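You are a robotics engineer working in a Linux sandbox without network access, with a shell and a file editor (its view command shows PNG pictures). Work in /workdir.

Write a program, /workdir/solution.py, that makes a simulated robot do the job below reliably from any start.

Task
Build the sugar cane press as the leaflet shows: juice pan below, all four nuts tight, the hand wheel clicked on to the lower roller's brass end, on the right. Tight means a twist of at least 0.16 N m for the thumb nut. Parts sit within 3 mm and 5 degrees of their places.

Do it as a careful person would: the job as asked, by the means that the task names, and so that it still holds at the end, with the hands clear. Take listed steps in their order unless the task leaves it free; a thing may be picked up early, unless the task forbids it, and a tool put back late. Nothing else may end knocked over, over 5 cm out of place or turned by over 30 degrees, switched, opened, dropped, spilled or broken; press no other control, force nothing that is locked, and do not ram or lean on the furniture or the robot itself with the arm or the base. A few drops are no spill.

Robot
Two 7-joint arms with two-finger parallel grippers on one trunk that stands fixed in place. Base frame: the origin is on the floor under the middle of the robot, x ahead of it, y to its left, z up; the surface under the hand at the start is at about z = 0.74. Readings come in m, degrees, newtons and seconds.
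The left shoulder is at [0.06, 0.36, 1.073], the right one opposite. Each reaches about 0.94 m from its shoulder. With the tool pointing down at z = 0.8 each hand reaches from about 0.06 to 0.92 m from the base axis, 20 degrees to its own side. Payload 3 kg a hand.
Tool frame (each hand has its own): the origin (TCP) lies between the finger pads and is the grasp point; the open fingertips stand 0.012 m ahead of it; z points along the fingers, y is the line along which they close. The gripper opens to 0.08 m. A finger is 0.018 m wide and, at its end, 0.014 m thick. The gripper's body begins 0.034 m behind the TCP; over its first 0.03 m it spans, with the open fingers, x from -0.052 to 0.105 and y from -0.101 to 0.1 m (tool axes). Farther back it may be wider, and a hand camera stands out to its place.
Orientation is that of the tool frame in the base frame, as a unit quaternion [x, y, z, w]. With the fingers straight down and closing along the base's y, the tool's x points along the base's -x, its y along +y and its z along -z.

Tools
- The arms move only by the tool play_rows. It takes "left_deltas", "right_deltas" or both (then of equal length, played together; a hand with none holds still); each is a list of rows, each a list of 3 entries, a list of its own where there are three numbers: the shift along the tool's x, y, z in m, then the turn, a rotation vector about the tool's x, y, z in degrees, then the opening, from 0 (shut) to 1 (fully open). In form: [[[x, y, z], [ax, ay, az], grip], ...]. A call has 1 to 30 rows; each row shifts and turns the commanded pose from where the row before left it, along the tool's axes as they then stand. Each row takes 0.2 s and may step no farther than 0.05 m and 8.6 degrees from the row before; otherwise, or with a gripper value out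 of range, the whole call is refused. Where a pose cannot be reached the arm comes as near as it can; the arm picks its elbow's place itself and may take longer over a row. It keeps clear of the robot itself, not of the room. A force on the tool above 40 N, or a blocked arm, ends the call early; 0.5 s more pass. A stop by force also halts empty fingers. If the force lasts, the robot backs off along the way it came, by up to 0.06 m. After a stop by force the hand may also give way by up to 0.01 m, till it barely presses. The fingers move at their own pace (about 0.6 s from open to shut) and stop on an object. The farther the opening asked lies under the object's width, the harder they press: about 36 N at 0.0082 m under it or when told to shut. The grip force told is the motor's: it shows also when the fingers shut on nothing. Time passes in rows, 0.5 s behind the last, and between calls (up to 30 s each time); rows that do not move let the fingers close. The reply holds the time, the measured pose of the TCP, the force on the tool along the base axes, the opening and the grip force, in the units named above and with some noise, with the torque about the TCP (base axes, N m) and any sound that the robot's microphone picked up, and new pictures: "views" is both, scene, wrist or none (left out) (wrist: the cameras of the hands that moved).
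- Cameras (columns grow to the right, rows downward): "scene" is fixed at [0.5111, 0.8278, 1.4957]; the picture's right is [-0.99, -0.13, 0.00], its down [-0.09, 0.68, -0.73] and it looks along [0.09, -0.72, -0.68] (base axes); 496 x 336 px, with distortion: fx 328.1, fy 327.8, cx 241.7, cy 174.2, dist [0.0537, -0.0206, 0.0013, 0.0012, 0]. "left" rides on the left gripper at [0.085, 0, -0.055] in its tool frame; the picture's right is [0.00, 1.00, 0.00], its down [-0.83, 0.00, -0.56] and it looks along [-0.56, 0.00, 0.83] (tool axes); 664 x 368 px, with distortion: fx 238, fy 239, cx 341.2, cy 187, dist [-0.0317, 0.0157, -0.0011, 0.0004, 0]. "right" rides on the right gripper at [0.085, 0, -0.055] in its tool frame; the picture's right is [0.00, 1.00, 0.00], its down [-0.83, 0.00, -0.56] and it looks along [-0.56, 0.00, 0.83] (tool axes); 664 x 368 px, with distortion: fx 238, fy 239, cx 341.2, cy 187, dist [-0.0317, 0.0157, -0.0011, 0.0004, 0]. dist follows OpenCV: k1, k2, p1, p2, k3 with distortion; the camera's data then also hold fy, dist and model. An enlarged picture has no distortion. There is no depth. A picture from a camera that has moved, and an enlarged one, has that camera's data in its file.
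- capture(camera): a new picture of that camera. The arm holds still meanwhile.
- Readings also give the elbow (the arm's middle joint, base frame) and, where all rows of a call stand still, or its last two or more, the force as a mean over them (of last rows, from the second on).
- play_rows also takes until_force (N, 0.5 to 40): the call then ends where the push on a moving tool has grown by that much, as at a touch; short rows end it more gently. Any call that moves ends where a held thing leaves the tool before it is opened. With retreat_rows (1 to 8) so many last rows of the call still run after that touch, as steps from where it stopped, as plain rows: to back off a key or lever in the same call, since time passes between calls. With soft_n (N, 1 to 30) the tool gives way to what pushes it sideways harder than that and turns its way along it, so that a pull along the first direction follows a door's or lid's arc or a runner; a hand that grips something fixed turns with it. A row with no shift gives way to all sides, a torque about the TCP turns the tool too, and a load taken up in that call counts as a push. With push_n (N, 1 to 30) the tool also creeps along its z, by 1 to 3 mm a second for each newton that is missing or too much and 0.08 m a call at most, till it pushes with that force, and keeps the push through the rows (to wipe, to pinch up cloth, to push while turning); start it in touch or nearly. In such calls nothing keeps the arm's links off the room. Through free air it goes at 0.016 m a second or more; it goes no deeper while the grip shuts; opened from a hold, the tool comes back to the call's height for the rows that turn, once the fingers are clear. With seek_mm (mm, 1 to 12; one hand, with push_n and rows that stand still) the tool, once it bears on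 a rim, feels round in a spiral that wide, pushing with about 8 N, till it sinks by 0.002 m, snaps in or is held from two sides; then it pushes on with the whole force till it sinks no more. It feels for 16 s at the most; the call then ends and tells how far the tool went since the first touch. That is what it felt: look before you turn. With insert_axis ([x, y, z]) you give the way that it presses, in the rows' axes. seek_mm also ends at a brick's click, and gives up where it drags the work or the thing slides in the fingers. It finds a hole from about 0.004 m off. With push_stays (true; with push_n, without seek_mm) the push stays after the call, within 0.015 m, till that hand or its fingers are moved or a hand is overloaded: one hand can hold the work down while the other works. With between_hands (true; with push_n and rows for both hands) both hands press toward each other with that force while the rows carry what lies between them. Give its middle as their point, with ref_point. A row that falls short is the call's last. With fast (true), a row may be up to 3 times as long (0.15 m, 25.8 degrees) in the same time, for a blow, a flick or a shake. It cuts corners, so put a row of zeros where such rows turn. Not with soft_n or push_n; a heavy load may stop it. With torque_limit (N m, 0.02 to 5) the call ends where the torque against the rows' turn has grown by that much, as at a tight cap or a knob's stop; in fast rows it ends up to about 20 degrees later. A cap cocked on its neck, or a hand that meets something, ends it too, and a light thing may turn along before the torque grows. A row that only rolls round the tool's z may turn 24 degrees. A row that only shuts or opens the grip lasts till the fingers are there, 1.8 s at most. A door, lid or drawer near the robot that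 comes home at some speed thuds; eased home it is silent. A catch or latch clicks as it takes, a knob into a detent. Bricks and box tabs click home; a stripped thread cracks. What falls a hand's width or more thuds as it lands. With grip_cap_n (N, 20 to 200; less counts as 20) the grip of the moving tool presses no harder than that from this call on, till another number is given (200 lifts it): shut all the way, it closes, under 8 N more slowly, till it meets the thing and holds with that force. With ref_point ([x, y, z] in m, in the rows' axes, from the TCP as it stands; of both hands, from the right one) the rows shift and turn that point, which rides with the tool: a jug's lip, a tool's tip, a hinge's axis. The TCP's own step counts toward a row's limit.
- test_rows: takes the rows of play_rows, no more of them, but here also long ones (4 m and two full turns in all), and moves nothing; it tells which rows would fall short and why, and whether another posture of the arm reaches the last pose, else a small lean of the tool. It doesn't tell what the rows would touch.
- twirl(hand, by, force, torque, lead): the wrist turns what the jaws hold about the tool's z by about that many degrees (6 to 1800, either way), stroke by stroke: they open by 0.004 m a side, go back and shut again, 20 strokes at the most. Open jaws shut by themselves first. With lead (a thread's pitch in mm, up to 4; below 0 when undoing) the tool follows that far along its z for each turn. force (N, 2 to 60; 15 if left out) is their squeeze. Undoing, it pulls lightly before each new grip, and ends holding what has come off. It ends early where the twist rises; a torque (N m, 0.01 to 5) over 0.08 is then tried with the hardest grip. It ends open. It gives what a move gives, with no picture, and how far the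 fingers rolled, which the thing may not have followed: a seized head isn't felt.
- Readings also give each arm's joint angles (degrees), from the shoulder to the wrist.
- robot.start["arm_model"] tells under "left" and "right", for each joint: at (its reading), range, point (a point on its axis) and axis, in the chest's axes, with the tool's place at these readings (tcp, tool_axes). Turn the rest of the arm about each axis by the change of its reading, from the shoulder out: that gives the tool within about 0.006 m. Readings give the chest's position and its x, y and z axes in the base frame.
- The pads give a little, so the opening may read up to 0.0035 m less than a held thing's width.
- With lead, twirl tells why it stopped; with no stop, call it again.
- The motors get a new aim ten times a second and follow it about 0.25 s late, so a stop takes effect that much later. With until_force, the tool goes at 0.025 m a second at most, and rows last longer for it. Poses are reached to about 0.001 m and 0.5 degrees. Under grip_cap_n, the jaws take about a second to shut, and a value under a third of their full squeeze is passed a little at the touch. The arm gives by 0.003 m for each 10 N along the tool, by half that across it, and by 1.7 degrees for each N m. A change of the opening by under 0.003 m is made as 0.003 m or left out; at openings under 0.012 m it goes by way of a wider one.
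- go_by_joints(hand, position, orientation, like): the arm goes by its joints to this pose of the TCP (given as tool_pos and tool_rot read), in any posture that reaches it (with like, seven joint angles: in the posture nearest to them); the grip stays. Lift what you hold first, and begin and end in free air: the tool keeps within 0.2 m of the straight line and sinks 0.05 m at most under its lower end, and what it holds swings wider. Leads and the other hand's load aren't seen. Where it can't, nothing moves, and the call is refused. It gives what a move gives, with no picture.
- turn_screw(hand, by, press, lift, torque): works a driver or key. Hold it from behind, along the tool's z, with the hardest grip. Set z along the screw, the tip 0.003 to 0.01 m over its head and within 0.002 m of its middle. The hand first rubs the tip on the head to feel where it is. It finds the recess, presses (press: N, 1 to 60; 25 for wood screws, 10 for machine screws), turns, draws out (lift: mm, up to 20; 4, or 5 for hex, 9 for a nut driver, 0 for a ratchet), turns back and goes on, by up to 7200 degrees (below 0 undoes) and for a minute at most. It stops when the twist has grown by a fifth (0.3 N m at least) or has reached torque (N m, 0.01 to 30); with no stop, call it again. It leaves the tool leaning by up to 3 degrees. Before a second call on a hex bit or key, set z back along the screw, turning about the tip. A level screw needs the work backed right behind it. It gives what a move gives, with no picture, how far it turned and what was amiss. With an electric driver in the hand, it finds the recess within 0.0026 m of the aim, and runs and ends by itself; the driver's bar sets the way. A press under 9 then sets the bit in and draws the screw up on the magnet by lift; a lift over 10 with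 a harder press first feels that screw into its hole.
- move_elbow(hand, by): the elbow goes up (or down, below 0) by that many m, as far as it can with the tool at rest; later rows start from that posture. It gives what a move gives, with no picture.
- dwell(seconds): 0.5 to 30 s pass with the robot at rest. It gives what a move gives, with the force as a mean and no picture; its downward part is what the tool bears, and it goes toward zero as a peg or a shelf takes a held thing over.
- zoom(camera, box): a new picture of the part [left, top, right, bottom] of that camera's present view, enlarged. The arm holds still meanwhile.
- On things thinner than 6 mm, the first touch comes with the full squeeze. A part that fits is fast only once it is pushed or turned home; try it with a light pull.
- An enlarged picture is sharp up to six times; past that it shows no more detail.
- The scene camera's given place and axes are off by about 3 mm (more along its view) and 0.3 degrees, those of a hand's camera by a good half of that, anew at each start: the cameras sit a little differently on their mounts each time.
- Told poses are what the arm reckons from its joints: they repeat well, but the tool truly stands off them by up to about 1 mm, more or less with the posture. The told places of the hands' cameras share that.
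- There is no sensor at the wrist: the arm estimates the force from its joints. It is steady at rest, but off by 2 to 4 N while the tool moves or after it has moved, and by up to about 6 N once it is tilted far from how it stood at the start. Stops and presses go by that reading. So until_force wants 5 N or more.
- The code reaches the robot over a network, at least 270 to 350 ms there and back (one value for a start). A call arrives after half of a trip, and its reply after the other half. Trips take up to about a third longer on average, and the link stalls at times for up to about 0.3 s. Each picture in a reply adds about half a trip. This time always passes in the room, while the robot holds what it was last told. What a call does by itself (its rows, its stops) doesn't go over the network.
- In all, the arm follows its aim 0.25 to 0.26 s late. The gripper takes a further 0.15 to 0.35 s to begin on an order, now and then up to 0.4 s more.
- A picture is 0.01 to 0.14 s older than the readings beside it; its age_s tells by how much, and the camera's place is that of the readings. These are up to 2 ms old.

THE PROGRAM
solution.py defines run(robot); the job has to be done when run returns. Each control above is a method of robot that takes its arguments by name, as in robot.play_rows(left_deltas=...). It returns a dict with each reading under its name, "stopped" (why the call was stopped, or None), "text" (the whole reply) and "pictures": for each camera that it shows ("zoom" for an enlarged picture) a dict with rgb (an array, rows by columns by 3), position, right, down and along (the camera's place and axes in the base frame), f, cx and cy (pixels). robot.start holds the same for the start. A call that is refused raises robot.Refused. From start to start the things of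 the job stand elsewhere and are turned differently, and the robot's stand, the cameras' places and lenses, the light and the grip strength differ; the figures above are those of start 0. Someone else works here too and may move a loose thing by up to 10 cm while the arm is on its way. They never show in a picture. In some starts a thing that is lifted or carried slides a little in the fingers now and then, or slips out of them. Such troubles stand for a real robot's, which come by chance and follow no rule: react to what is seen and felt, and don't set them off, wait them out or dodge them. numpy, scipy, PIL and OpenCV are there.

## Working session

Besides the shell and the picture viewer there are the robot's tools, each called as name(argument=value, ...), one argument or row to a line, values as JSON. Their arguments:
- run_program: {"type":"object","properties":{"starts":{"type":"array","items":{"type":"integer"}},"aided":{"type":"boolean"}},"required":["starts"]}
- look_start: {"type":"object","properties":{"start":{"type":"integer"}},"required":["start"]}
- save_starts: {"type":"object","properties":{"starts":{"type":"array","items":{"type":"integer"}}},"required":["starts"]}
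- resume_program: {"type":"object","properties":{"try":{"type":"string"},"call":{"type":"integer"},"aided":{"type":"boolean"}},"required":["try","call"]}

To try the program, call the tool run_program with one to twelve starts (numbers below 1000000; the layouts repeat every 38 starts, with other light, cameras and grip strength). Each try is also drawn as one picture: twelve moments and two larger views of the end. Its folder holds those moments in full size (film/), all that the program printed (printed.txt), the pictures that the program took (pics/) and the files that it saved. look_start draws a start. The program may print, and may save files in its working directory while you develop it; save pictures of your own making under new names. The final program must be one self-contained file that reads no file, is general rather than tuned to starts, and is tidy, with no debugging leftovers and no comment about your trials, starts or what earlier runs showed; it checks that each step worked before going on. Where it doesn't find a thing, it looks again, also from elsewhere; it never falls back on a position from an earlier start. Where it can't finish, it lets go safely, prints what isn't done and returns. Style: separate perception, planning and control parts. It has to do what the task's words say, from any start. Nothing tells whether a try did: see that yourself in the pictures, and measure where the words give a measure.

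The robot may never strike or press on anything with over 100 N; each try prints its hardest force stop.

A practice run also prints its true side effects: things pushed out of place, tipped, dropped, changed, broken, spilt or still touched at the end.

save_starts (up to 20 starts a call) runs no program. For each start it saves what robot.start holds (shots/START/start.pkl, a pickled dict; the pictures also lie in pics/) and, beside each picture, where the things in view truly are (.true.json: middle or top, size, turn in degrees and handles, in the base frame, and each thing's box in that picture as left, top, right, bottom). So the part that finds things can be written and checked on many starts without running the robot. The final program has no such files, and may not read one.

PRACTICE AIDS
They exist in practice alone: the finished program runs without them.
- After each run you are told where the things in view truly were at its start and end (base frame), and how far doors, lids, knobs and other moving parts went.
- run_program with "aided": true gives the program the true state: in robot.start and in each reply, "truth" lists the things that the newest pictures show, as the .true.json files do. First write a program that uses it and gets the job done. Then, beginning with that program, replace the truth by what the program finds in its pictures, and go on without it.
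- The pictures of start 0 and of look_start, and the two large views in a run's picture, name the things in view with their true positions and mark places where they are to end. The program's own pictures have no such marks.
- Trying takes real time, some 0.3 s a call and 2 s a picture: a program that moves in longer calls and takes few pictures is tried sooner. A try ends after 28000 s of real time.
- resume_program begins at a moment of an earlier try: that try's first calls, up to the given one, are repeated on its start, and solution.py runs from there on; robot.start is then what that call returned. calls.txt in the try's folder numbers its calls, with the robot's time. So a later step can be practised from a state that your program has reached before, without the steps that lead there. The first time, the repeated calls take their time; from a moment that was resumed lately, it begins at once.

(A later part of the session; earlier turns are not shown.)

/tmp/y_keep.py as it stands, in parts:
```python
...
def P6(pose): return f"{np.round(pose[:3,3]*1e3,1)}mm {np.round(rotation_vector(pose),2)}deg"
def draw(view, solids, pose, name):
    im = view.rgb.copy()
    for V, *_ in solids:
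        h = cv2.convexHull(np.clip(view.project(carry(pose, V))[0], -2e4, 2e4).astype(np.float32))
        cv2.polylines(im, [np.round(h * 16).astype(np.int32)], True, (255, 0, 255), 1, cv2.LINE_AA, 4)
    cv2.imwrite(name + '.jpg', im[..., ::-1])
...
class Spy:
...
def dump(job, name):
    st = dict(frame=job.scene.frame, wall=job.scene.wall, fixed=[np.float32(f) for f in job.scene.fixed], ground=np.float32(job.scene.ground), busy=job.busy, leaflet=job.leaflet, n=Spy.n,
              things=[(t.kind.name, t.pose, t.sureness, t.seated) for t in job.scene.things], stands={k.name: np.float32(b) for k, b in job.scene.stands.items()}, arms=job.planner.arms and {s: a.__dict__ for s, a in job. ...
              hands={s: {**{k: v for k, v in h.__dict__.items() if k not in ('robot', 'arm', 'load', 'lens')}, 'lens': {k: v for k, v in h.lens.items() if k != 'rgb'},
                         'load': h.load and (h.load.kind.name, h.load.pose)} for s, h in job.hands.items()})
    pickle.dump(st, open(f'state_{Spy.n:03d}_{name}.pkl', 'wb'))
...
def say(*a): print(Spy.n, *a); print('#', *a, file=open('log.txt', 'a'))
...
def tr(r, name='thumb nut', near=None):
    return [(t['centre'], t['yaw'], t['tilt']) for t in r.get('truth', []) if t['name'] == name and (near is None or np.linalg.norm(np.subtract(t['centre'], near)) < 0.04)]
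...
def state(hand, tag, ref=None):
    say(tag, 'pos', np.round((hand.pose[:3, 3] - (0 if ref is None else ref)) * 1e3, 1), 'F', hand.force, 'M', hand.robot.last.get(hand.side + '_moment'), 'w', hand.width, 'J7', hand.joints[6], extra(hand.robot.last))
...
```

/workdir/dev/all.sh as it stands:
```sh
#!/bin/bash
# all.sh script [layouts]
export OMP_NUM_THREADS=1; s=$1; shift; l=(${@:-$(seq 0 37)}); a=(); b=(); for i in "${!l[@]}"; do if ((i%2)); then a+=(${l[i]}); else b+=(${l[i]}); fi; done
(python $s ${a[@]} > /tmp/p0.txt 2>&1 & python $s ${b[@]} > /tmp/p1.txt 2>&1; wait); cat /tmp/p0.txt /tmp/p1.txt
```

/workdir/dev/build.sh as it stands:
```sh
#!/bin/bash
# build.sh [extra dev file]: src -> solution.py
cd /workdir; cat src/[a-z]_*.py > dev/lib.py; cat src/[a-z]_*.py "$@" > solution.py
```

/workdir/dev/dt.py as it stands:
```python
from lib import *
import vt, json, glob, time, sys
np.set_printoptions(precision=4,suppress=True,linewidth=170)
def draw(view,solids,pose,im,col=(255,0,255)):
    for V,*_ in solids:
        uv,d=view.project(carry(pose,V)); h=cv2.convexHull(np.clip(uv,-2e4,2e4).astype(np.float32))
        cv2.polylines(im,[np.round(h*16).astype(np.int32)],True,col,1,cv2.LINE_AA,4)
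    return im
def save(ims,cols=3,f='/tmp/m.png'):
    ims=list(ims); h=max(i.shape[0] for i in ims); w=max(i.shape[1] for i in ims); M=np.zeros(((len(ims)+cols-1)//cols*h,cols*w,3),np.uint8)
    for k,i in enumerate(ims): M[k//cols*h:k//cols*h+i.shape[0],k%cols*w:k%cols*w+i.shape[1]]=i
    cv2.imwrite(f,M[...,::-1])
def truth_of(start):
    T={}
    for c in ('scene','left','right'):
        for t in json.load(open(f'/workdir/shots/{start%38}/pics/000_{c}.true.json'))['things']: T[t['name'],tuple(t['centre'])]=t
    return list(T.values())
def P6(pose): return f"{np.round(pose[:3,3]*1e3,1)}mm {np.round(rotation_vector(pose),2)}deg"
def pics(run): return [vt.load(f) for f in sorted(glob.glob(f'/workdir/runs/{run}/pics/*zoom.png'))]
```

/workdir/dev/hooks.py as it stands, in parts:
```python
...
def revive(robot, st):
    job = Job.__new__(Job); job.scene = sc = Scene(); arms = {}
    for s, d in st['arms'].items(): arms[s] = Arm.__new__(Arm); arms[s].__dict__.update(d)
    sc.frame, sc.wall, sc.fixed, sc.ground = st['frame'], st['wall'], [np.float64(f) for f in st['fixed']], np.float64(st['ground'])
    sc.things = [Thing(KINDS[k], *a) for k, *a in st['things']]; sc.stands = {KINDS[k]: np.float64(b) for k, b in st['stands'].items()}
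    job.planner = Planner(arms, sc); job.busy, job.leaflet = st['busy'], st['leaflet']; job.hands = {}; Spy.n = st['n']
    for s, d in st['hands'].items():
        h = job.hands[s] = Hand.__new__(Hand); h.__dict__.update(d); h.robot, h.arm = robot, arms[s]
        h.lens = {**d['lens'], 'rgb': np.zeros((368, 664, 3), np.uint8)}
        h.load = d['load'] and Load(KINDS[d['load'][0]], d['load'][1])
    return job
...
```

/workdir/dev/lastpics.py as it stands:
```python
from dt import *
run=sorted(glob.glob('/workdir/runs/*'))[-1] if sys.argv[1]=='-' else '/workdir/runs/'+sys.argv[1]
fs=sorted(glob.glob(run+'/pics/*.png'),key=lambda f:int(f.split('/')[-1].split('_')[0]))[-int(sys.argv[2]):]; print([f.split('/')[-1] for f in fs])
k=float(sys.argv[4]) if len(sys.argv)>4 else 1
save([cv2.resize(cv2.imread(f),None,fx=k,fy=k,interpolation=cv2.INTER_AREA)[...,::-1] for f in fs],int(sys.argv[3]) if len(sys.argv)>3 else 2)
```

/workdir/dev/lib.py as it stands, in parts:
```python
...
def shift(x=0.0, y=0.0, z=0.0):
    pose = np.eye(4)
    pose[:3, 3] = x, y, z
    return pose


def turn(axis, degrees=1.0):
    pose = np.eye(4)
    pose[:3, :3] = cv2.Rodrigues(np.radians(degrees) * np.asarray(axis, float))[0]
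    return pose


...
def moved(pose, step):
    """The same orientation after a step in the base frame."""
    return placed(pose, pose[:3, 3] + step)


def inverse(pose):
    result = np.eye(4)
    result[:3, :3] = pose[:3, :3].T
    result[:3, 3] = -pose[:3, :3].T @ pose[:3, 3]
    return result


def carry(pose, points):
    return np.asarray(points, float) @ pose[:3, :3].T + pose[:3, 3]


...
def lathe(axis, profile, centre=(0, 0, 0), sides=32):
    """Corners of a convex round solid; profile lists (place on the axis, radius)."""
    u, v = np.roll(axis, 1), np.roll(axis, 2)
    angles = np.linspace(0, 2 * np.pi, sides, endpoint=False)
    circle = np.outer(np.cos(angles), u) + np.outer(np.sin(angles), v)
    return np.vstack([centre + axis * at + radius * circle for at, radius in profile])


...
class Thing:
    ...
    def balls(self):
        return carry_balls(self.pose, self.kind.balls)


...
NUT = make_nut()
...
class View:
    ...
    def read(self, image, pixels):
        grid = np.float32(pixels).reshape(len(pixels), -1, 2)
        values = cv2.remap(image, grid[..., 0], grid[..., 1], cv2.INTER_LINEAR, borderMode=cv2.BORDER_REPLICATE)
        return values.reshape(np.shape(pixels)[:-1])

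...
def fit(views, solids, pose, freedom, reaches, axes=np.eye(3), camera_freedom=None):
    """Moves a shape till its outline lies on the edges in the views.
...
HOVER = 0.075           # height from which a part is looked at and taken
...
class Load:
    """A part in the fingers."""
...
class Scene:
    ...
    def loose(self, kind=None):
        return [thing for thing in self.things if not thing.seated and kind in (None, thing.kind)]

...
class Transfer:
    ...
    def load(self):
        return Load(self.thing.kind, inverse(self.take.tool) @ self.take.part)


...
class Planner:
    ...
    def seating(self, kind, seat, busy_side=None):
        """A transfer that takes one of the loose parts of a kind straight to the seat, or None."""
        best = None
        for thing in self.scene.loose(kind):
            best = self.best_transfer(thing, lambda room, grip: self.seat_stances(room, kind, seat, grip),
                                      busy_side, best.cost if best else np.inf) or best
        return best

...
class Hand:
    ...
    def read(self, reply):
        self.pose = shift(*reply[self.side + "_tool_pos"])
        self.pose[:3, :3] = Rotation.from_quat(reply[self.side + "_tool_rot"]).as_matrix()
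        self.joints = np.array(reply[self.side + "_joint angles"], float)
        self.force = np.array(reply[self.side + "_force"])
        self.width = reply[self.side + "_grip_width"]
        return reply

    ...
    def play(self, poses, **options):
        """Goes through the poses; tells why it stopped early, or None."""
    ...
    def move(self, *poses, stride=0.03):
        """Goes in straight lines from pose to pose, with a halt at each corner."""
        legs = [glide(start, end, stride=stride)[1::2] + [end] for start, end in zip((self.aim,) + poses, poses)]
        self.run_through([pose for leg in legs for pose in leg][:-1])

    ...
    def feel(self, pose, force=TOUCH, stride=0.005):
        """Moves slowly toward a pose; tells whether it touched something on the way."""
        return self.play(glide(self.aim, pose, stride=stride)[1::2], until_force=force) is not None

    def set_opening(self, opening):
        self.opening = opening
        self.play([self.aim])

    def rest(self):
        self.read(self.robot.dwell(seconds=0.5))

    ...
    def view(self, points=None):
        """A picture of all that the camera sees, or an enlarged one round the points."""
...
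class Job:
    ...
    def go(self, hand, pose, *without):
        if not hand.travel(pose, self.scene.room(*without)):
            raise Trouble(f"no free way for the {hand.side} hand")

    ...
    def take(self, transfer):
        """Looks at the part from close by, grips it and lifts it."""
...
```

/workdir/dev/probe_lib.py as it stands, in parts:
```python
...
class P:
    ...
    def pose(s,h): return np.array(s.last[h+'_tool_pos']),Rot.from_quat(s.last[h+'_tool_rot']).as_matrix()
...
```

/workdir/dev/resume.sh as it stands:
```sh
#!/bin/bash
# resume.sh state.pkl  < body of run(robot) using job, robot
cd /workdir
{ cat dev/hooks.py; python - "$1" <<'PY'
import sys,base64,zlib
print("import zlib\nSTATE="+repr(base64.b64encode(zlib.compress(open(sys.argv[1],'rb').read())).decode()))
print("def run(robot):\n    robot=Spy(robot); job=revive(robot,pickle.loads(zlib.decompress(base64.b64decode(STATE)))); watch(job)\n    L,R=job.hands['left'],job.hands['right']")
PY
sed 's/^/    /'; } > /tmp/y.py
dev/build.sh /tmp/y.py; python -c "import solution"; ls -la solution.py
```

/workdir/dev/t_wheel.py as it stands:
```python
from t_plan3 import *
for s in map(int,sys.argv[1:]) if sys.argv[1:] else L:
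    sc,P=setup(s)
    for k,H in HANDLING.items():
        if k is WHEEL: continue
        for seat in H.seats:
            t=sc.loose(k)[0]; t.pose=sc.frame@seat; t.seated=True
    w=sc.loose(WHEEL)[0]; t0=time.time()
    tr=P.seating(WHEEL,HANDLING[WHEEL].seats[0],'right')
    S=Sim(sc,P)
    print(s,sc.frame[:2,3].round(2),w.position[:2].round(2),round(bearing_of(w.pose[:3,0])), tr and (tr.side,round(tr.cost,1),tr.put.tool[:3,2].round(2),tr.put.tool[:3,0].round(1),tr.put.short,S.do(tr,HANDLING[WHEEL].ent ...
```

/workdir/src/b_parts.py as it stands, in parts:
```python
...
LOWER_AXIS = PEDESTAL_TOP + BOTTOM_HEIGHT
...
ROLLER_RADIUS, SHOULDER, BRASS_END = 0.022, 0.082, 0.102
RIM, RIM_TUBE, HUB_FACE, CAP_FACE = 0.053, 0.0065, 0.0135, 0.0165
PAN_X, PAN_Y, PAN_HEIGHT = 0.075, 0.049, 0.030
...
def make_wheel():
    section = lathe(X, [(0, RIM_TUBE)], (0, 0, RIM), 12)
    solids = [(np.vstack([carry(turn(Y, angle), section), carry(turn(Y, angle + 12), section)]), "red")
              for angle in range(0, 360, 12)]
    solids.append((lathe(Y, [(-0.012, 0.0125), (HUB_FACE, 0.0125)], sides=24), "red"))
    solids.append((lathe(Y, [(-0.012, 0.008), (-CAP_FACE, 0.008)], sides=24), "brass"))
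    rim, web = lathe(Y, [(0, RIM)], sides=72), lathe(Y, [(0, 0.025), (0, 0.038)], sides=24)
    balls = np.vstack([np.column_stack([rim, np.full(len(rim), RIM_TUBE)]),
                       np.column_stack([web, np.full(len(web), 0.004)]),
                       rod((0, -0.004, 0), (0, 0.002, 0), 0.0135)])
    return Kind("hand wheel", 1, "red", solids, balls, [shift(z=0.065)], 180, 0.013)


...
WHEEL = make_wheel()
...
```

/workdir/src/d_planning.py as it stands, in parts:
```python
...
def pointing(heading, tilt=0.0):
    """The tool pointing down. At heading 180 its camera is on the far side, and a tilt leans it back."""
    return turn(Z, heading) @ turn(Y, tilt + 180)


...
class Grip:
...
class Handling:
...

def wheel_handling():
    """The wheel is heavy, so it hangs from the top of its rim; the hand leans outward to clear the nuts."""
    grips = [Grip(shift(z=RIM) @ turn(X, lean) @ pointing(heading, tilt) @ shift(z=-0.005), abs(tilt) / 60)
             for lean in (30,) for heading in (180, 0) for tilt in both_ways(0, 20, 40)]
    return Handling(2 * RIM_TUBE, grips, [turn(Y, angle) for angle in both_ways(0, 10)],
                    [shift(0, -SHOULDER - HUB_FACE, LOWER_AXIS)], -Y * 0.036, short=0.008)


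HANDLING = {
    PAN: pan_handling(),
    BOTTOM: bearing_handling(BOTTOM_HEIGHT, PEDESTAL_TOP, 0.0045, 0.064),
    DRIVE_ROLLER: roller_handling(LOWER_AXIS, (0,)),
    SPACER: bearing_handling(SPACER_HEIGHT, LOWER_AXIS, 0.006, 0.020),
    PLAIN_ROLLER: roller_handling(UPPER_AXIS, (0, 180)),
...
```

View /tmp/m.png

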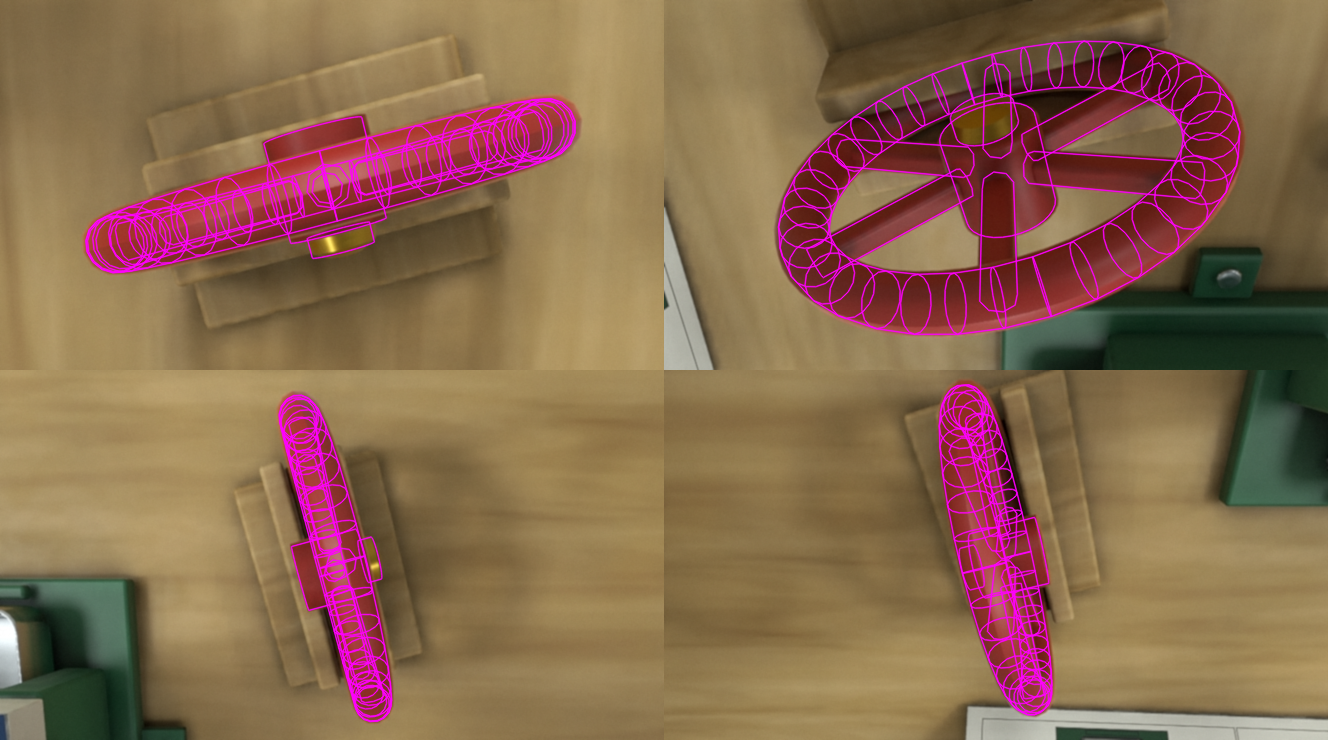

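```bash
cd /workdir
python - <<'E'
p='src/b_parts.py'; s=open(p).read()
s=s.replace("RIM, RIM_TUBE, HUB_FACE, CAP_FACE = 0.053, 0.0065, 0.0135, 0.0165","RIM, RIM_TUBE, HUB_RADIUS, HUB_FACE, CAP_FACE = 0.053, 0.0065, 0.0123, 0.014, 0.0157")
s=s.replace('''    solids.append((lathe(Y, [(-0.012, 0.0125), (HUB_FACE, 0.0125)], sides=24), "red"))
    solids.append((lathe(Y, [(-0.012, 0.008), (-CAP_FACE, 0.008)], sides=24), "brass"))
''','''    spoke = lathe(Z, [(HUB_RADIUS, 0.004), (RIM, 0.004)], sides=8)
    solids += [(carry(turn(Y, angle), spoke), "red") for angle in range(0, 360, 60)]
    solids.append((lathe(Y, [(-0.011, HUB_RADIUS), (HUB_FACE, HUB_RADIUS)], sides=24), "red"))
    solids.append((lathe(Y, [(-0.011, 0.008), (-CAP_FACE, 0.008)], sides=24), "brass"))
''')
s=s.replace('[shift(z=0.065)], 180, 0.013)','[shift(z=0.0645)], 180, 0.013)')
open(p,'w').write(s)
p='src/d_planning.py'; s=open(p).read()
a=s.index('def wheel_handling():'); b=s.index('HANDLING = {')
s=s[:a]+'''def wheel_handling():
    """The wheel is heavy and swings on its rim, so the fingers hold its hub, their leading corners between the spokes."""
    grips = [Grip(shift(y=-0.0025) @ pointing(side * 90, -side * tilt) @ shift(side * 0.009, 0, -0.012), abs(tilt - 50) / 40 + 0.3 * (side > 0))
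             for side in SIDES for tilt in (38, 50, 62)]
    return Handling(2 * HUB_RADIUS, grips, [np.eye(4)], [shift(0, -SHOULDER - HUB_FACE, LOWER_AXIS)], -Y * 0.036)


'''+s[b:]
open(p,'w').write(s)
E
dev/build.sh; cd dev; python - <<'E'
from dt import *
for g in HANDLING[WHEEL].grips: print(g.pose[:3,3]*1e3, g.pose[:3,2], g.pose[:3,0], g.awkwardness)
E
./all.sh t_wheel.py | sed 's/np.float64//g; s/array//g'
```

```text
[  0.     -17.4776   0.8191] [-0.      0.766  -0.6428] [-0.      0.6428  0.766 ] 0.0
[  0.     -16.98     3.9152] [-0.      0.6157 -0.788 ] [-0.      0.788   0.6157] 0.3
[  0.     -17.3206  -2.3129] [-0.      0.8829 -0.4695] [-0.      0.4695  0.8829] 0.3
[ -0.     -17.4776   0.8191] [ 0.      0.766  -0.6428] [-0.     -0.6428 -0.766 ] 0.3
[ -0.     -16.98     3.9152] [ 0.      0.6157 -0.788 ] [-0.     -0.788  -0.6157] 0.6
[ -0.     -17.3206  -2.3129] [ 0.      0.8829 -0.4695] [-0.     -0.4695 -0.8829] 0.6
1 [0.56 0.09] [ 0.49 -0.07] 11 ('right', (2.6), ([-0.  ,  0.77, -0.64]), ([-0. ,  0.6,  0.8]), (0.0), '') 0
3 [0.66 0.09] [ 0.75 -0.11] 23 ('right', (2.7), ([-0.  ,  0.62, -0.79]), ([-0. ,  0.8,  0.6]), (0.0), '') 0
5 [ 0.76 -0.01] [ 0.8 -0.2] -29 ('right', (2.6), ([-0.  ,  0.77, -0.64]), ([-0. ,  0.6,  0.8]), (0.0), '') 0
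7 [0.66 0.14] [ 0.67 -0.02] 13 ('right', (2.6), ([-0.  ,  0.77, -0.64]), ([-0. ,  0.6,  0.8]), (0.0), '') 0
9 [0.65 0.09] [ 0.61 -0.08] -26 ('right', (2.6), ([-0.  ,  0.77, -0.64]), ([-0. ,  0.6,  0.8]), (0.0), '') 1
11 [0.66 0.04] [ 0.7  -0.21] 21 ('right', (2.6), ([-0.  ,  0.77, -0.64]), ([-0. ,  0.6,  0.8]), (0.0), '') 0
13 [0.6  0.04] [ 0.67 -0.18] -11 ('right', (2.6), ([-0.  ,  0.77, -0.64]), ([-0. ,  0.6,  0.8]), (0.0), '') 0
15 [0.61 0.04] [ 0.7  -0.12] 28 ('right', (2.6), ([-0.  ,  0.77, -0.64]), ([-0. ,  0.6,  0.8]), (0.0), '') 0
17 [ 0.66 -0.01] [ 0.6  -0.22] 18 ('right', (2.6), ([-0.  ,  0.77, -0.64]), ([-0. ,  0.6,  0.8]), (0.0), '') 0
19 [ 0.56 -0.01] [ 0.46 -0.16] -9 ('right', (3.0), ([-0.  ,  0.77, -0.64]), ([-0. ,  0.6,  0.8]), (0.0), '') 0
21 [0.66 0.14] [ 0.7 -0.1] 17 ('right', (2.6), ([-0.  ,  0.77, -0.64]), ([-0. ,  0.6,  0.8]), (0.0), '') 0
23 [0.61 0.14] [ 0.7  -0.06] 22 ('right', (2.6), ([-0.  ,  0.77, -0.64]), ([-0. ,  0.6,  0.8]), (0.0), '') 0
25 [ 0.75 -0.06] [ 0.75 -0.29] -31 ('right', (2.6), ([-0.  ,  0.77, -0.64]), ([-0. ,  0.6,  0.8]), (0.0), '') 0
27 [ 0.66 -0.06] [ 0.65 -0.23] -27 ('right', (2.6), ([-0.  ,  0.77, -0.64]), ([-0. ,  0.6,  0.8]), (0.0), '') 0
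29 [ 0.67 -0.01] [ 0.73 -0.22] 18 ('right', (2.6), ([-0.  ,  0.77, -0.64]), ([-0. ,  0.6,  0.8]), (0.0), '') 0
31 [0.71 0.04] [ 0.79 -0.14] -1 ('right', (2.6), ([-0.  ,  0.77, -0.64]), ([-0. ,  0.6,  0.8]), (0.0), '') 0
33 [ 0.66 -0.01] [ 0.72 -0.18] -21 ('right', (2.6), ([-0.  ,  0.77, -0.64]), ([-0. ,  0.6,  0.8]), (0.0), '') 0
35 [ 0.66 -0.01] [ 0.64 -0.22] 10 ('right', (2.6), ([-0.  ,  0.77, -0.64]), ([-0. ,  0.6,  0.8]), (0.0), '') 0
37 [0.66 0.14] [ 0.73 -0.03] 0 ('right', (2.6), ([-0.  ,  0.77, -0.64]), ([-0. ,  0.6,  0.8]), (0.0), '') 0
0 [0.71 0.04] [ 0.8  -0.15] 15 ('right', (3.2), ([-0.  ,  0.62, -0.79]), ([-0. ,  0.8,  0.6]), (0.0), '') 0
2 [0.71 0.04] [ 0.77 -0.2 ] 35 None 0
4 [0.65 0.09] [ 0.67 -0.12] 27 ('right', (2.6), ([-0.  ,  0.77, -0.64]), ([-0. ,  0.6,  0.8]), (0.0), '') 0
6 [0.55 0.09] [ 0.66 -0.14] 25 ('right', (2.6), ([-0.  ,  0.77, -0.64]), ([-0. ,  0.6,  0.8]), (0.0), '') 0
8 [0.56 0.19] [ 0.58 -0.  ] -30 ('right', (2.6), ([-0.  ,  0.77, -0.64]), ([-0. ,  0.6,  0.8]), (0.0), '') 1
10 [0.81 0.14] [ 0.8  -0.07] 33 None 0
12 [0.66 0.04] [ 0.68 -0.12] 12 ('right', (2.6), ([-0.  ,  0.77, -0.64]), ([-0. ,  0.6,  0.8]), (0.0), '') 0
14 [ 0.71 -0.06] [ 0.68 -0.22] 6 ('right', (2.6), ([-0.  ,  0.77, -0.64]), ([-0. ,  0.6,  0.8]), (0.0), '') 0
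16 [0.65 0.14] [ 0.67 -0.07] 3 ('right', (2.6), ([-0.  ,  0.77, -0.64]), ([-0. ,  0.6,  0.8]), (0.0), '') 0
18 [ 0.76 -0.06] [ 0.77 -0.27] 0 ('right', (2.6), ([-0.  ,  0.77, -0.64]), ([-0. ,  0.6,  0.8]), (0.0), '') 0
20 [ 0.71 -0.06] [ 0.71 -0.29] 22 ('right', (2.6), ([-0.  ,  0.77, -0.64]), ([-0. ,  0.6,  0.8]), (0.0), '') 0
22 [0.65 0.09] [ 0.64 -0.12] -13 ('right', (2.6), ([-0.  ,  0.77, -0.64]), ([-0. ,  0.6,  0.8]), (0.0), '') 0
24 [0.66 0.14] [ 0.6  -0.09] -10 ('right', (2.6), ([-0.  ,  0.77, -0.64]), ([-0. ,  0.6,  0.8]), (0.0), '') 0
26 [0.66 0.09] [ 0.78 -0.11] 14 ('right', (2.8), ([-0.  ,  0.62, -0.79]), ([-0. ,  0.8,  0.6]), (0.0), '') 0
28 [0.61 0.04] [ 0.66 -0.18] -1 ('right', (2.6), ([-0.  ,  0.77, -0.64]), ([-0. ,  0.6,  0.8]), (0.0), '') 0
30 [ 0.66 -0.01] [ 0.71 -0.22] 24 ('right', (2.6), ([-0.  ,  0.77, -0.64]), ([-0. ,  0.6,  0.8]), (0.0), '') 0
32 [0.61 0.04] [ 0.66 -0.18] 11 ('right', (2.6), ([-0.  ,  0.77, -0.64]), ([-0. ,  0.6,  0.8]), (0.0), '') 0
34 [ 0.76 -0.01] [ 0.84 -0.23] -26 ('right', (2.6), ([-0.  ,  0.77, -0.64]), ([-0. ,  0.6,  0.8]), (0.0), '') 0
36 [0.71 0.09] [ 0.82 -0.14] -33 ('right', (2.6), ([-0.  ,  0.77, -0.64]), ([-0. ,  0.6,  0.8]), (0.0), '') 0
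```

```bash
cd /workdir; dev/resume.sh runs/017_start0/state_200_tight.pkl <<'E'
hand=R; seat=HANDLING[NUT].seats[0]; job.scene.things.append(Thing(NUT,job.scene.frame@seat,seated=True)); hand.load=None
hand.move(moved(hand.aim,Z*0.04))
seat=HANDLING[WHEEL].seats[0]; w=job.scene.loose(WHEEL)[0]; w.pose[2,3]=0.8045
t=job.planner.seating(WHEEL,seat,job.busy); say(t.side,P6(t.take.tool),P6(t.put.tool),t.put.short,P6(t.thing.pose))
W=lambda: say(tr(hand.robot.last,'hand wheel'),tr(hand.robot.last,'drive roller'), 'believed', P6(hand.pose@hand.load.pose) if hand.load else '')
def look(pose,tag):
    v=hand.view(carry(pose,WHEEL.balls[:,:3])); r=fit([v],WHEEL.solids,pose,(0.005,0.005,0.003,3,3,3),(0.006,0.003,0.0015,0.001),axes=pose[:3,:3]); say(tag,P6(r.pose),r.agreement); W(); draw(v,WHEEL.solids[-2:],r.pose,f'held_{Spy.n}'); return r.pose
back=-0.025*w.pose[:3,1]
hand.opening=0.038; job.go(hand,moved(t.take.tool,Z*HOVER+back)); v=hand.view()
seen=fit([v],WHEEL.solids,w.pose,(0.02,0.02,0,3,5,15),(0.008,0.004,0.0015,0.001),axes=w.pose[:3,:3]).pose; say('seen',P6(seen)); W()
tool=seen@inverse(t.thing.pose)@t.take.tool
hand.move(moved(tool,back)); v=hand.view()
seen=fit([v],WHEEL.solids,seen,(0.02,0.02,0,3,5,15),(0.004,0.0015,0.001),axes=w.pose[:3,:3]).pose; say('seen',P6(seen)); W()
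tool=seen@inverse(t.thing.pose)@t.take.tool
say(hand.feel(tool)); state(hand,'down',tool[:3,3]); hand.set_opening(0); state(hand,'shut',tool[:3,3])
job.scene.things.remove(t.thing); hand.load=Load(WHEEL,inverse(hand.pose)@seen)
look(hand.pose@hand.load.pose,'gripped')
hand.move(moved(hand.aim,Z*HOVER),stride=0.02); state(hand,'taken'); look(hand.pose@hand.load.pose,'lifted'); dump(job,'wheel')
job.go(hand,moved(t.put.tool,HANDLING[WHEEL].entry)); p=look(hand.pose@hand.load.pose,'lined'); dump(job,'lined')
hand.load.pose=inverse(hand.pose)@p
tool=hand.frame@inverse(job.scene.frame)@t.put.part@inverse(hand.load.pose)
hand.move(moved(tool,-Y*0.026)); state(hand,'before',tool[:3,3]);look(hand.pose@hand.load.pose,'before')
hand.feel(moved(tool,Y*0.004),stride=0.003); state(hand,'touch',tool[:3,3]); look(hand.pose@hand.load.pose,'touch'); dump(job,'touch')
E
```

```text
-rw-r--r-- 1 agent agent 131656 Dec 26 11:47 solution.py
```

resume_program(
  try="017_start0",
  call=200,
  aided=true,
)

```text
start 0: the program ran to its end; ended at 534 s after 18 calls; force stops 0; side effects: cp wheel is still touched; picture: runs/023_start0/film.png
truly, at the start (base frame, m): juice pan middle [0.738, -0.286, 0.755], turned 87.0 degrees; bottom bearing middle [0.53, 0.339, 0.751], turned 8.0 degrees; bottom bearing middle [0.607, 0.463, 0.751], turned 43.0 degrees; spacer bearing middle [0.548, 0.247, 0.765], turned 96.0 degrees; spacer bearing middle [0.611, 0.352, 0.765], turned 100.0 degrees; clamp bearing middle [0.539, 0.15, 0.756], turned 153.0 degrees; clamp bearing middle [0.558, -0.095, 0.756], turned 110.0 degrees; drive roller middle [0.734, 0.241, 0.77], turned 157.0 degrees; plain roller middle [0.812, 0.221, 0.77], turned 157.0 degrees; thumb nut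 middle [0.514, -0.03, 0.748], turned 162.0 degrees; thumb nut middle [0.663, -0.112, 0.748], turned -61.0 degrees; thumb nut middle [0.559, -0.201, 0.748], turned 154.0 degrees; thumb nut middle [0.664, -0.178, 0.748], turned -177.0 degrees; hand wheel middle [0.799, -0.146, 0.805], turned 105.0 degrees; roller rest middle [0.774, 0.238, 0.748], turned -113.0 degrees; wheel holder middle [0.798, -0.142, 0.757], turned -75.0 degrees
truly, at the end (base frame, m): juice pan middle [0.707, 0.04, 0.767], turned 90.0 degrees; bottom bearing middle [0.708, 0.103, 0.821], turned 90.0 degrees; bottom bearing middle [0.707, -0.022, 0.821], turned 89.0 degrees; spacer bearing middle [0.708, 0.103, 0.857], turned 90.0 degrees; spacer bearing middle [0.707, -0.022, 0.857], turned 90.0 degrees; clamp bearing middle [0.708, 0.103, 0.898], turned 90.0 degrees; clamp bearing middle [0.707, -0.022, 0.898], turned 90.0 degrees; drive roller middle [0.707, 0.031, 0.832], turned 180.0 degrees; plain roller middle [0.708, 0.041, 0.882], turned 180.0 degrees; thumb nut middle [0.514, -0.03, 0.748], turned 162.0 degrees; thumb nut middle [0.663, -0.112, 0.748], turned -61.0 degrees; thumb nut middle [0.559, -0.201, 0.748], turned 154.0 degrees; thumb nut middle [0.737, -0.022, 0.923], turned 25.0 degrees; hand wheel middle [0.707, -0.055, 0.831], turned 6.0 degrees; wheel holder middle [0.798, -0.142, 0.757], turned -75.0 degrees; leaflet middle [1.02, 0.039, 0.873], turned -93.0 degrees
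 ]mm [-105.43 -105.46  -36.43]deg 0.0 [ 800.3 -145.   804.5]mm [ 0.    0.   15.05]deg
204 seen [ 799.3 -144.2  804.5]mm [ 1.5  -0.32 14.78]deg
204 [([0.799, -0.146, 0.805], 105.0, 92)] [([0.708, 0.027, 0.832], 180.0, 90)] believed 
206 seen [ 798.3 -142.9  804.5]mm [ 2.84  0.02 14.93]deg
206 [([0.799, -0.146, 0.805], 105.0, 92)] [([0.708, 0.027, 0.832], 180.0, 90)] believed 
207 False
207 down pos [ 0.4  0.7 -0.7] F [ 2.5 -2.7 -2.9] M [0.37, 0.28, -0.03] w 0.0396 J7 64.9 {'stopped': None, 'clock': 521.3, "right joints allow a turn about the tool's z of": [50.0, -290.0]}
208 shut pos [ 0.3  0.7 -0.7] F [ 2.4 -2.4 -2.8] M [0.42, 0.3, 0.0] w 0.0253 J7 65.0 {'stopped': None, 'clock': 522.7, "right joints allow a turn about the tool's z of": [50.0, -290.0]}
209 gripped [ 799.9 -143.3  804.8]mm [ 2.02 -0.41 14.79]deg {'brass': 0.0, 'red': 0.6606606606606606}
209 [([0.799, -0.145, 0.805], 91.0, 92)] [([0.708, 0.027, 0.832], 180.0, 90)] believed [ 798.3 -142.9  804.5]mm [ 2.84  0.02 14.93]deg
210 taken pos [ 802.5 -159.7  882.1] F [ 2.5 -2.6 -4.1] M [0.42, 0.23, 0.01] w 0.0253 J7 67.5 {'stopped': None, 'clock': 525.0, "right joints allow a turn about the tool's z of": [50.0, -300.0]}
211 lifted [ 799.  -143.7  880.3]mm [ 2.08  0.25 14.78]deg {'brass': 0.0, 'red': 0.8507462686567164}
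211 [([0.799, -0.145, 0.881], 89.0, 92)] [([0.708, 0.027, 0.832], 180.0, 90)] believed [ 797.8 -143.8  879.7]mm [ 2.76  0.1  14.96]deg
214 lined [707.6 -93.1 831.7]mm [-0.71 -0.13 -0.29]deg {'brass': 0.0, 'red': 0.8072289156626506}
214 [([0.707, -0.094, 0.832], -86.0, 89)] [([0.708, 0.027, 0.832], 180.0, 90)] believed [707.3 -92.2 831.1]mm [ 0.22  0.14 -0.16]deg
215 before pos [ -0.9 -25.7   0.2] F [ 3.9 -0.8 -3.7] M [0.19, 0.33, 0.3] w 0.0253 J7 66.9 {'stopped': None, 'clock': 530.0, "right joints allow a turn about the tool's z of": [50.0, -330.0]}
216 before [706.9 -80.9 830.9]mm [-0.04  0.17 -0.35]deg {'brass': 0.0, 'red': 0.7900874635568513}
216 [([0.707, -0.082, 0.831], 142.0, 90)] [([0.708, 0.027, 0.832], 180.0, 90)] believed [706.8 -81.2 830.3]mm [-0.02  0.06 -0.31]deg
217 touch pos [-0.2  1.5  0.7] F [ 3.1 -6.7 -1.8] M [0.35, 0.01, 0.05] w 0.0253 J7 68.6 {'stopped': None, 'clock': 533.5, "right joints allow a turn about the tool's z of": [50.0, -330.0]}
218 touch [707.6 -53.8 830.9]mm [-0.52 -0.1   0.01]deg {'brass': 0.0, 'red': 0.6275659824046921}
218 [([0.707, -0.055, 0.831], 6.0, 90)] [([0.707, 0.03, 0.832], 180.0, 90)] believed [707.5 -54.  830.8]mm [-0.02 -0.36 -0.12]deg
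```

```bash
cd /workdir; python dev/lastpics.py - 7 3 0.8
```

```text
['248_zoom.png', '250_zoom.png', '253_zoom.png', '255_zoom.png', '258_zoom.png', '260_zoom.png', '262_zoom.png']
```

View /tmp/m.png

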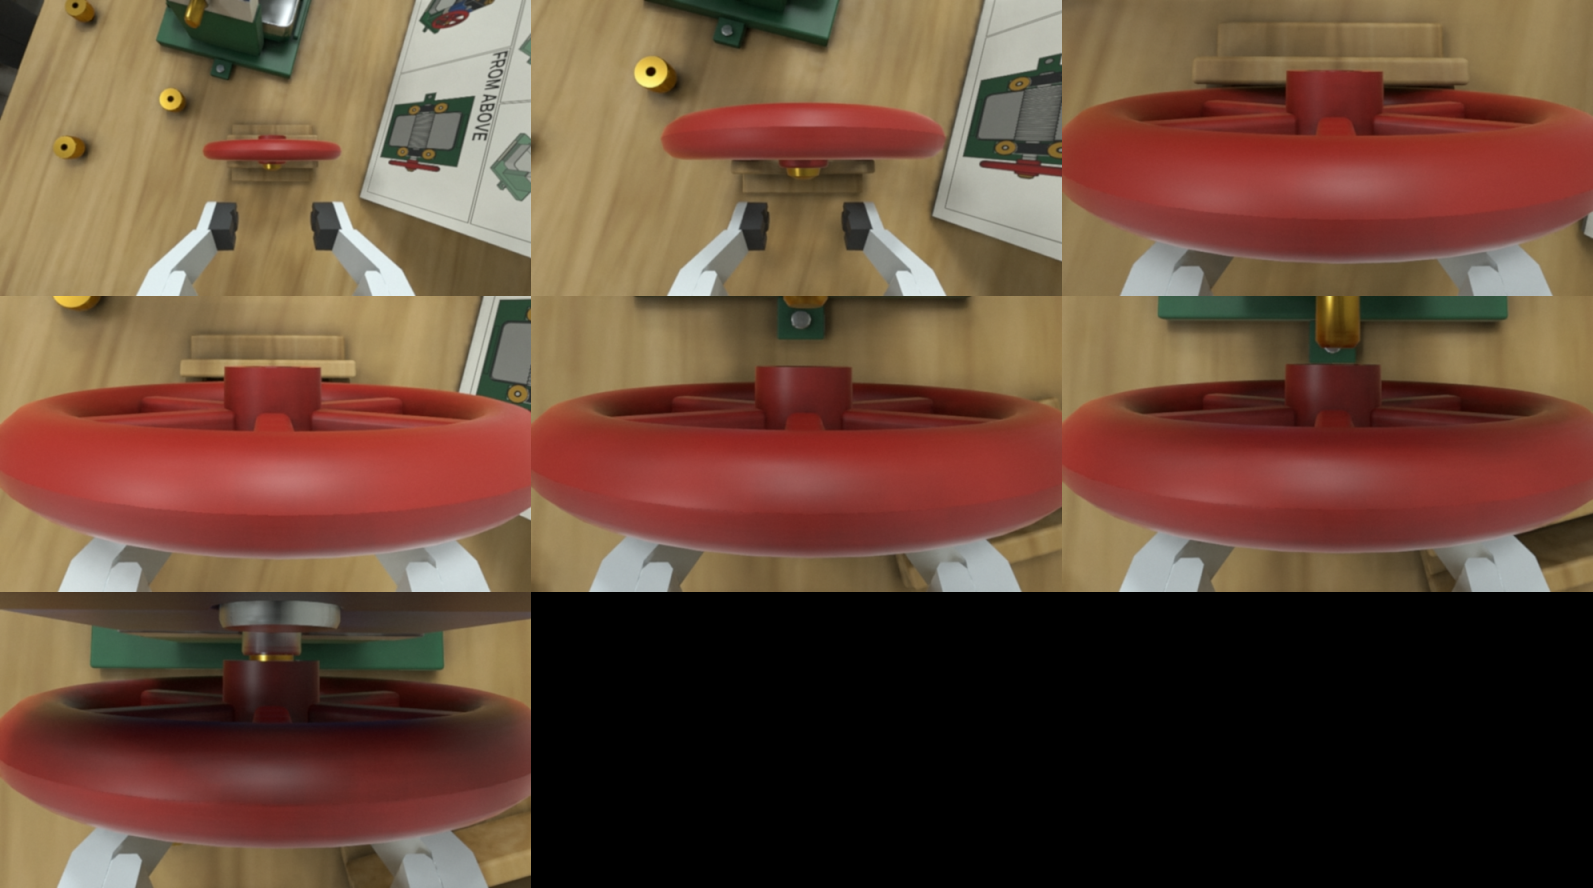

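```bash
cd /workdir; dev/resume.sh runs/023_start0/state_218_touch.pkl <<'E'
hand=R; part=hand.frame@HANDLING[WHEEL].seats[0]; tool=part@inverse(hand.load.pose)
W=lambda: say(tr(hand.robot.last,'hand wheel'),tr(hand.robot.last,'drive roller'), 'believed', P6(hand.pose@hand.load.pose) if hand.load else '')
def look(pose,tag):
    v=hand.view(carry(pose,WHEEL.balls[:,:3])); r=fit([v],WHEEL.solids,pose,(0.005,0.005,0.003,3,3,3),(0.006,0.003,0.0015,0.001),axes=pose[:3,:3]); say(tag,P6(r.pose),round(r.agreement['red'],2)); W(); return r.pose
for i in range(6):
    hand.play([moved(hand.aim,Y*0.0005*(k+1)) for k in range(3)],until_force=30); hand.rest() if 0 else 0; state(hand,'push',tool[:3,3]); say('aim',(hand.aim-tool)[:3,3]*1e3)
    if 'heard' in hand.robot.last or hand.force[1]<-30: break
look(hand.pose@hand.load.pose,'pushed'); dump(job,'pushed')
hand.feel(moved(tool,-Y*0.008),force=6,stride=0.0015); state(hand,'pull',tool[:3,3]); look(hand.pose@hand.load.pose,'pulled')
hand.move(tool,stride=0.002); state(hand,'centre',tool[:3,3]); look(hand.pose@hand.load.pose,'centre')
hand.set_opening(0.036); hand.move(moved(hand.aim,-Y*0.025)); look(part,'free')
E
```

```text
-rw-r--r-- 1 agent agent 130787 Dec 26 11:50 solution.py
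```

resume_program(
  try="023_start0",
  call=218,
  aided=true,
)

```text
start 0: the program ran to its end; ended at 553 s after 14 calls; force stops 0; side effects: none; picture: runs/024_start0/film.png
truly, at the start (base frame, m): juice pan middle [0.738, -0.286, 0.755], turned 87.0 degrees; bottom bearing middle [0.53, 0.339, 0.751], turned 8.0 degrees; bottom bearing middle [0.607, 0.463, 0.751], turned 43.0 degrees; spacer bearing middle [0.548, 0.247, 0.765], turned 96.0 degrees; spacer bearing middle [0.611, 0.352, 0.765], turned 100.0 degrees; clamp bearing middle [0.539, 0.15, 0.756], turned 153.0 degrees; clamp bearing middle [0.558, -0.095, 0.756], turned 110.0 degrees; drive roller middle [0.734, 0.241, 0.77], turned 157.0 degrees; plain roller middle [0.812, 0.221, 0.77], turned 157.0 degrees; thumb nut middle [0.514, -0.03, 0.748], turned 162.0 degrees; thumb nut middle [0.663, -0.112, 0.748], turned -61.0 degrees; thumb nut middle [0.559, -0.201, 0.748], turned 154.0 degrees; thumb nut middle [0.664, -0.178, 0.748], turned -177.0 degrees; hand wheel middle [0.799, -0.146, 0.805], turned 105.0 degrees; roller rest middle [0.774, 0.238, 0.748], turned -113.0 degrees; wheel holder middle [0.798, -0.142, 0.757], turned -75.0 degrees
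truly, at the end (base frame, m): juice pan middle [0.707, 0.04, 0.767], turned 90.0 degrees; bottom bearing middle [0.708, 0.103, 0.821], turned 90.0 degrees; bottom bearing middle [0.707, -0.022, 0.821], turned 89.0 degrees; spacer bearing middle [0.708, 0.103, 0.857], turned 90.0 degrees; spacer bearing middle [0.707, -0.022, 0.857], turned 90.0 degrees; clamp bearing middle [0.708, 0.103, 0.898], turned 90.0 degrees; clamp bearing middle [0.707, -0.022, 0.898], turned 90.0 degrees; drive roller middle [0.707, 0.03, 0.832], turned 180.0 degrees; plain roller middle [0.708, 0.041, 0.882], turned 180.0 degrees; thumb nut middle [0.514, -0.03, 0.748], turned 162.0 degrees; thumb nut middle [0.663, -0.112, 0.748], turned -61.0 degrees; thumb nut middle [0.559, -0.201, 0.748], turned 154.0 degrees; thumb nut middle [0.737, -0.022, 0.923], turned 25.0 degrees; hand wheel middle [0.707, -0.056, 0.831], turned 68.0 degrees; wheel holder middle [0.798, -0.142, 0.757], turned -75.0 degrees; leaflet middle [1.02, 0.039, 0.873], turned -93.0 degrees
16] w 0.0253 J7 68.7 {'stopped': None, 'clock': 536.8, "right joints allow a turn about the tool's z of": [50.0, -330.0]}
220 aim [0.0171 5.0149 0.3621]
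221 push pos [0.3 1.8 0.8] F [  0.1 -15.3  -1.3] M [0.46, 0.1, 0.19] w 0.0253 J7 68.8 {'stopped': None, 'clock': 538.3, "right joints allow a turn about the tool's z of": [50.0, -330.0]}
221 aim [0.0748 5.5731 0.4433]
222 push pos [0.7 2.  0.9] F [ -0.1 -16.9  -1.3] M [0.46, 0.1, 0.2] w 0.0253 J7 68.9 {'stopped': None, 'clock': 539.8, "right joints allow a turn about the tool's z of": [50.0, -330.0]}
222 aim [0.2009 6.0597 0.5283]
223 push pos [0.9 2.1 1. ] F [ -1.4 -20.4  -0.9] M [0.45, 0.1, 0.2] w 0.0253 J7 69.0 {'stopped': None, 'clock': 541.2, "right joints allow a turn about the tool's z of": [50.0, -330.0]}
223 aim [0.3418 6.4689 0.6163]
224 push pos [1.  2.1 1. ] F [ -2.  -22.2  -0.9] M [0.46, 0.1, 0.19] w 0.0253 J7 69.1 {'stopped': None, 'clock': 542.6, "right joints allow a turn about the tool's z of": [50.0, -330.0]}
224 aim [0.4746 6.7963 0.6867]
225 pushed [708.9 -53.7 830.5]mm [-0.59 -0.55  0.53]deg 0.55
225 [([0.708, -0.054, 0.831], 7.0, 90)] [([0.708, 0.031, 0.832], -180.0, 90)] believed [708.7 -53.5 831. ]mm [-0.23 -0.3  -0.27]deg
226 pull pos [-1.2  0.3  1. ] F [ 3.1 -1.9 -2.3] M [0.25, 0.1, -0.04] w 0.0253 J7 68.9 {'stopped': "stopped in row 10 (right hand): the force on the tool changed by as much as was asked; the commanded pose now lies on the row's line, as far along as the tool got", 'clock': 546.4, "right joints allow a turn about the tool's z of": [50.0, -330.0], 'stopped in row 10 (right hand)': "the force on the tool changed by as much as was asked; the commanded pose now lies on the row's line, as far along as the tool got"}
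227 pulled [706.7 -55.1 830.8]mm [-0.46  0.01  0.51]deg 0.62
227 [([0.706, -0.056, 0.831], 136.0, 90)] [([0.707, 0.031, 0.832], 179.0, 90)] believed [706.4 -55.2 831.1]mm [-0.02  0.1   0.05]deg
228 centre pos [-0.7  0.4  0.9] F [ 2.4  0.  -0.5] M [0.35, -0.03, 0.03] w 0.0253 J7 68.0 {'stopped': None, 'clock': 548.2, "right joints allow a turn about the tool's z of": [50.0, -330.0]}
229 centre [706.8 -55.5 829.5]mm [ 0.1  -1.01  1.01]deg 0.55
229 [([0.707, -0.056, 0.831], 46.0, 90)] [([0.707, 0.031, 0.831], 180.0, 90)] believed [706.9 -55.1 831. ]mm [ 0.13 -0.52  0.34]deg
232 free [706.8 -53.3 825.9]mm [-0.52 -1.32  0.34]deg 0.57
232 [([0.707, -0.056, 0.831], 68.0, 91)] [([0.707, 0.03, 0.832], 180.0, 90)] believed [707.3 -80.1 829.3]mm [ 0.16 -0.44  0.11]deg
```

```bash
cd /workdir; python dev/lastpics.py - 4 2 0.8; cut -c1-330 runs/024_start0/printed.txt | sed "s/\"right joints[^]]*\]//"
```

```text
['271_zoom.png', '273_zoom.png', '275_zoom.png', '278_zoom.png']
219 push pos [0.  1.7 0.8] F [  1.6 -10.1  -1.6] M [0.46, 0.09, 0.12] w 0.0253 J7 68.7 {'stopped': None, 'clock': 535.4, }
219 aim [-0.03    4.3421  0.2606]
220 push pos [0.2 1.7 0.8] F [  1.1 -11.7  -1.6] M [0.46, 0.08, 0.16] w 0.0253 J7 68.7 {'stopped': None, 'clock': 536.8, }
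220 aim [0.0171 5.0149 0.3621]
221 push pos [0.3 1.8 0.8] F [  0.1 -15.3  -1.3] M [0.46, 0.1, 0.19] w 0.0253 J7 68.8 {'stopped': None, 'clock': 538.3, }
221 aim [0.0748 5.5731 0.4433]
222 push pos [0.7 2.  0.9] F [ -0.1 -16.9  -1.3] M [0.46, 0.1, 0.2] w 0.0253 J7 68.9 {'stopped': None, 'clock': 539.8, }
222 aim [0.2009 6.0597 0.5283]
223 push pos [0.9 2.1 1. ] F [ -1.4 -20.4  -0.9] M [0.45, 0.1, 0.2] w 0.0253 J7 69.0 {'stopped': None, 'clock': 541.2, }
223 aim [0.3418 6.4689 0.6163]
224 push pos [1.  2.1 1. ] F [ -2.  -22.2  -0.9] M [0.46, 0.1, 0.19] w 0.0253 J7 69.1 {'stopped': None, 'clock': 542.6, }
224 aim [0.4746 6.7963 0.6867]
225 pushed [708.9 -53.7 830.5]mm [-0.59 -0.55  0.53]deg 0.55
225 [([0.708, -0.054, 0.831], 7.0, 90)] [([0.708, 0.031, 0.832], -180.0, 90)] believed [708.7 -53.5 831. ]mm [-0.23 -0.3  -0.27]deg
226 pull pos [-1.2  0.3  1. ] F [ 3.1 -1.9 -2.3] M [0.25, 0.1, -0.04] w 0.0253 J7 68.9 {'stopped': "stopped in row 10 (right hand): the force on the tool changed by as much as was asked; the commanded pose now lies on the row's line, as far along as the tool got", 'clock': 546.4, "right joints allow a turn about the tool's z of"
227 pulled [706.7 -55.1 830.8]mm [-0.46  0.01  0.51]deg 0.62
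227 [([0.706, -0.056, 0.831], 136.0, 90)] [([0.707, 0.031, 0.832], 179.0, 90)] believed [706.4 -55.2 831.1]mm [-0.02  0.1   0.05]deg
228 centre pos [-0.7  0.4  0.9] F [ 2.4  0.  -0.5] M [0.35, -0.03, 0.03] w 0.0253 J7 68.0 {'stopped': None, 'clock': 548.2, }
229 centre [706.8 -55.5 829.5]mm [ 0.1  -1.01  1.01]deg 0.55
229 [([0.707, -0.056, 0.831], 46.0, 90)] [([0.707, 0.031, 0.831], 180.0, 90)] believed [706.9 -55.1 831. ]mm [ 0.13 -0.52  0.34]deg
232 free [706.8 -53.3 825.9]mm [-0.52 -1.32  0.34]deg 0.57
232 [([0.707, -0.056, 0.831], 68.0, 91)] [([0.707, 0.03, 0.832], 180.0, 90)] believed [707.3 -80.1 829.3]mm [ 0.16 -0.44  0.11]deg
```

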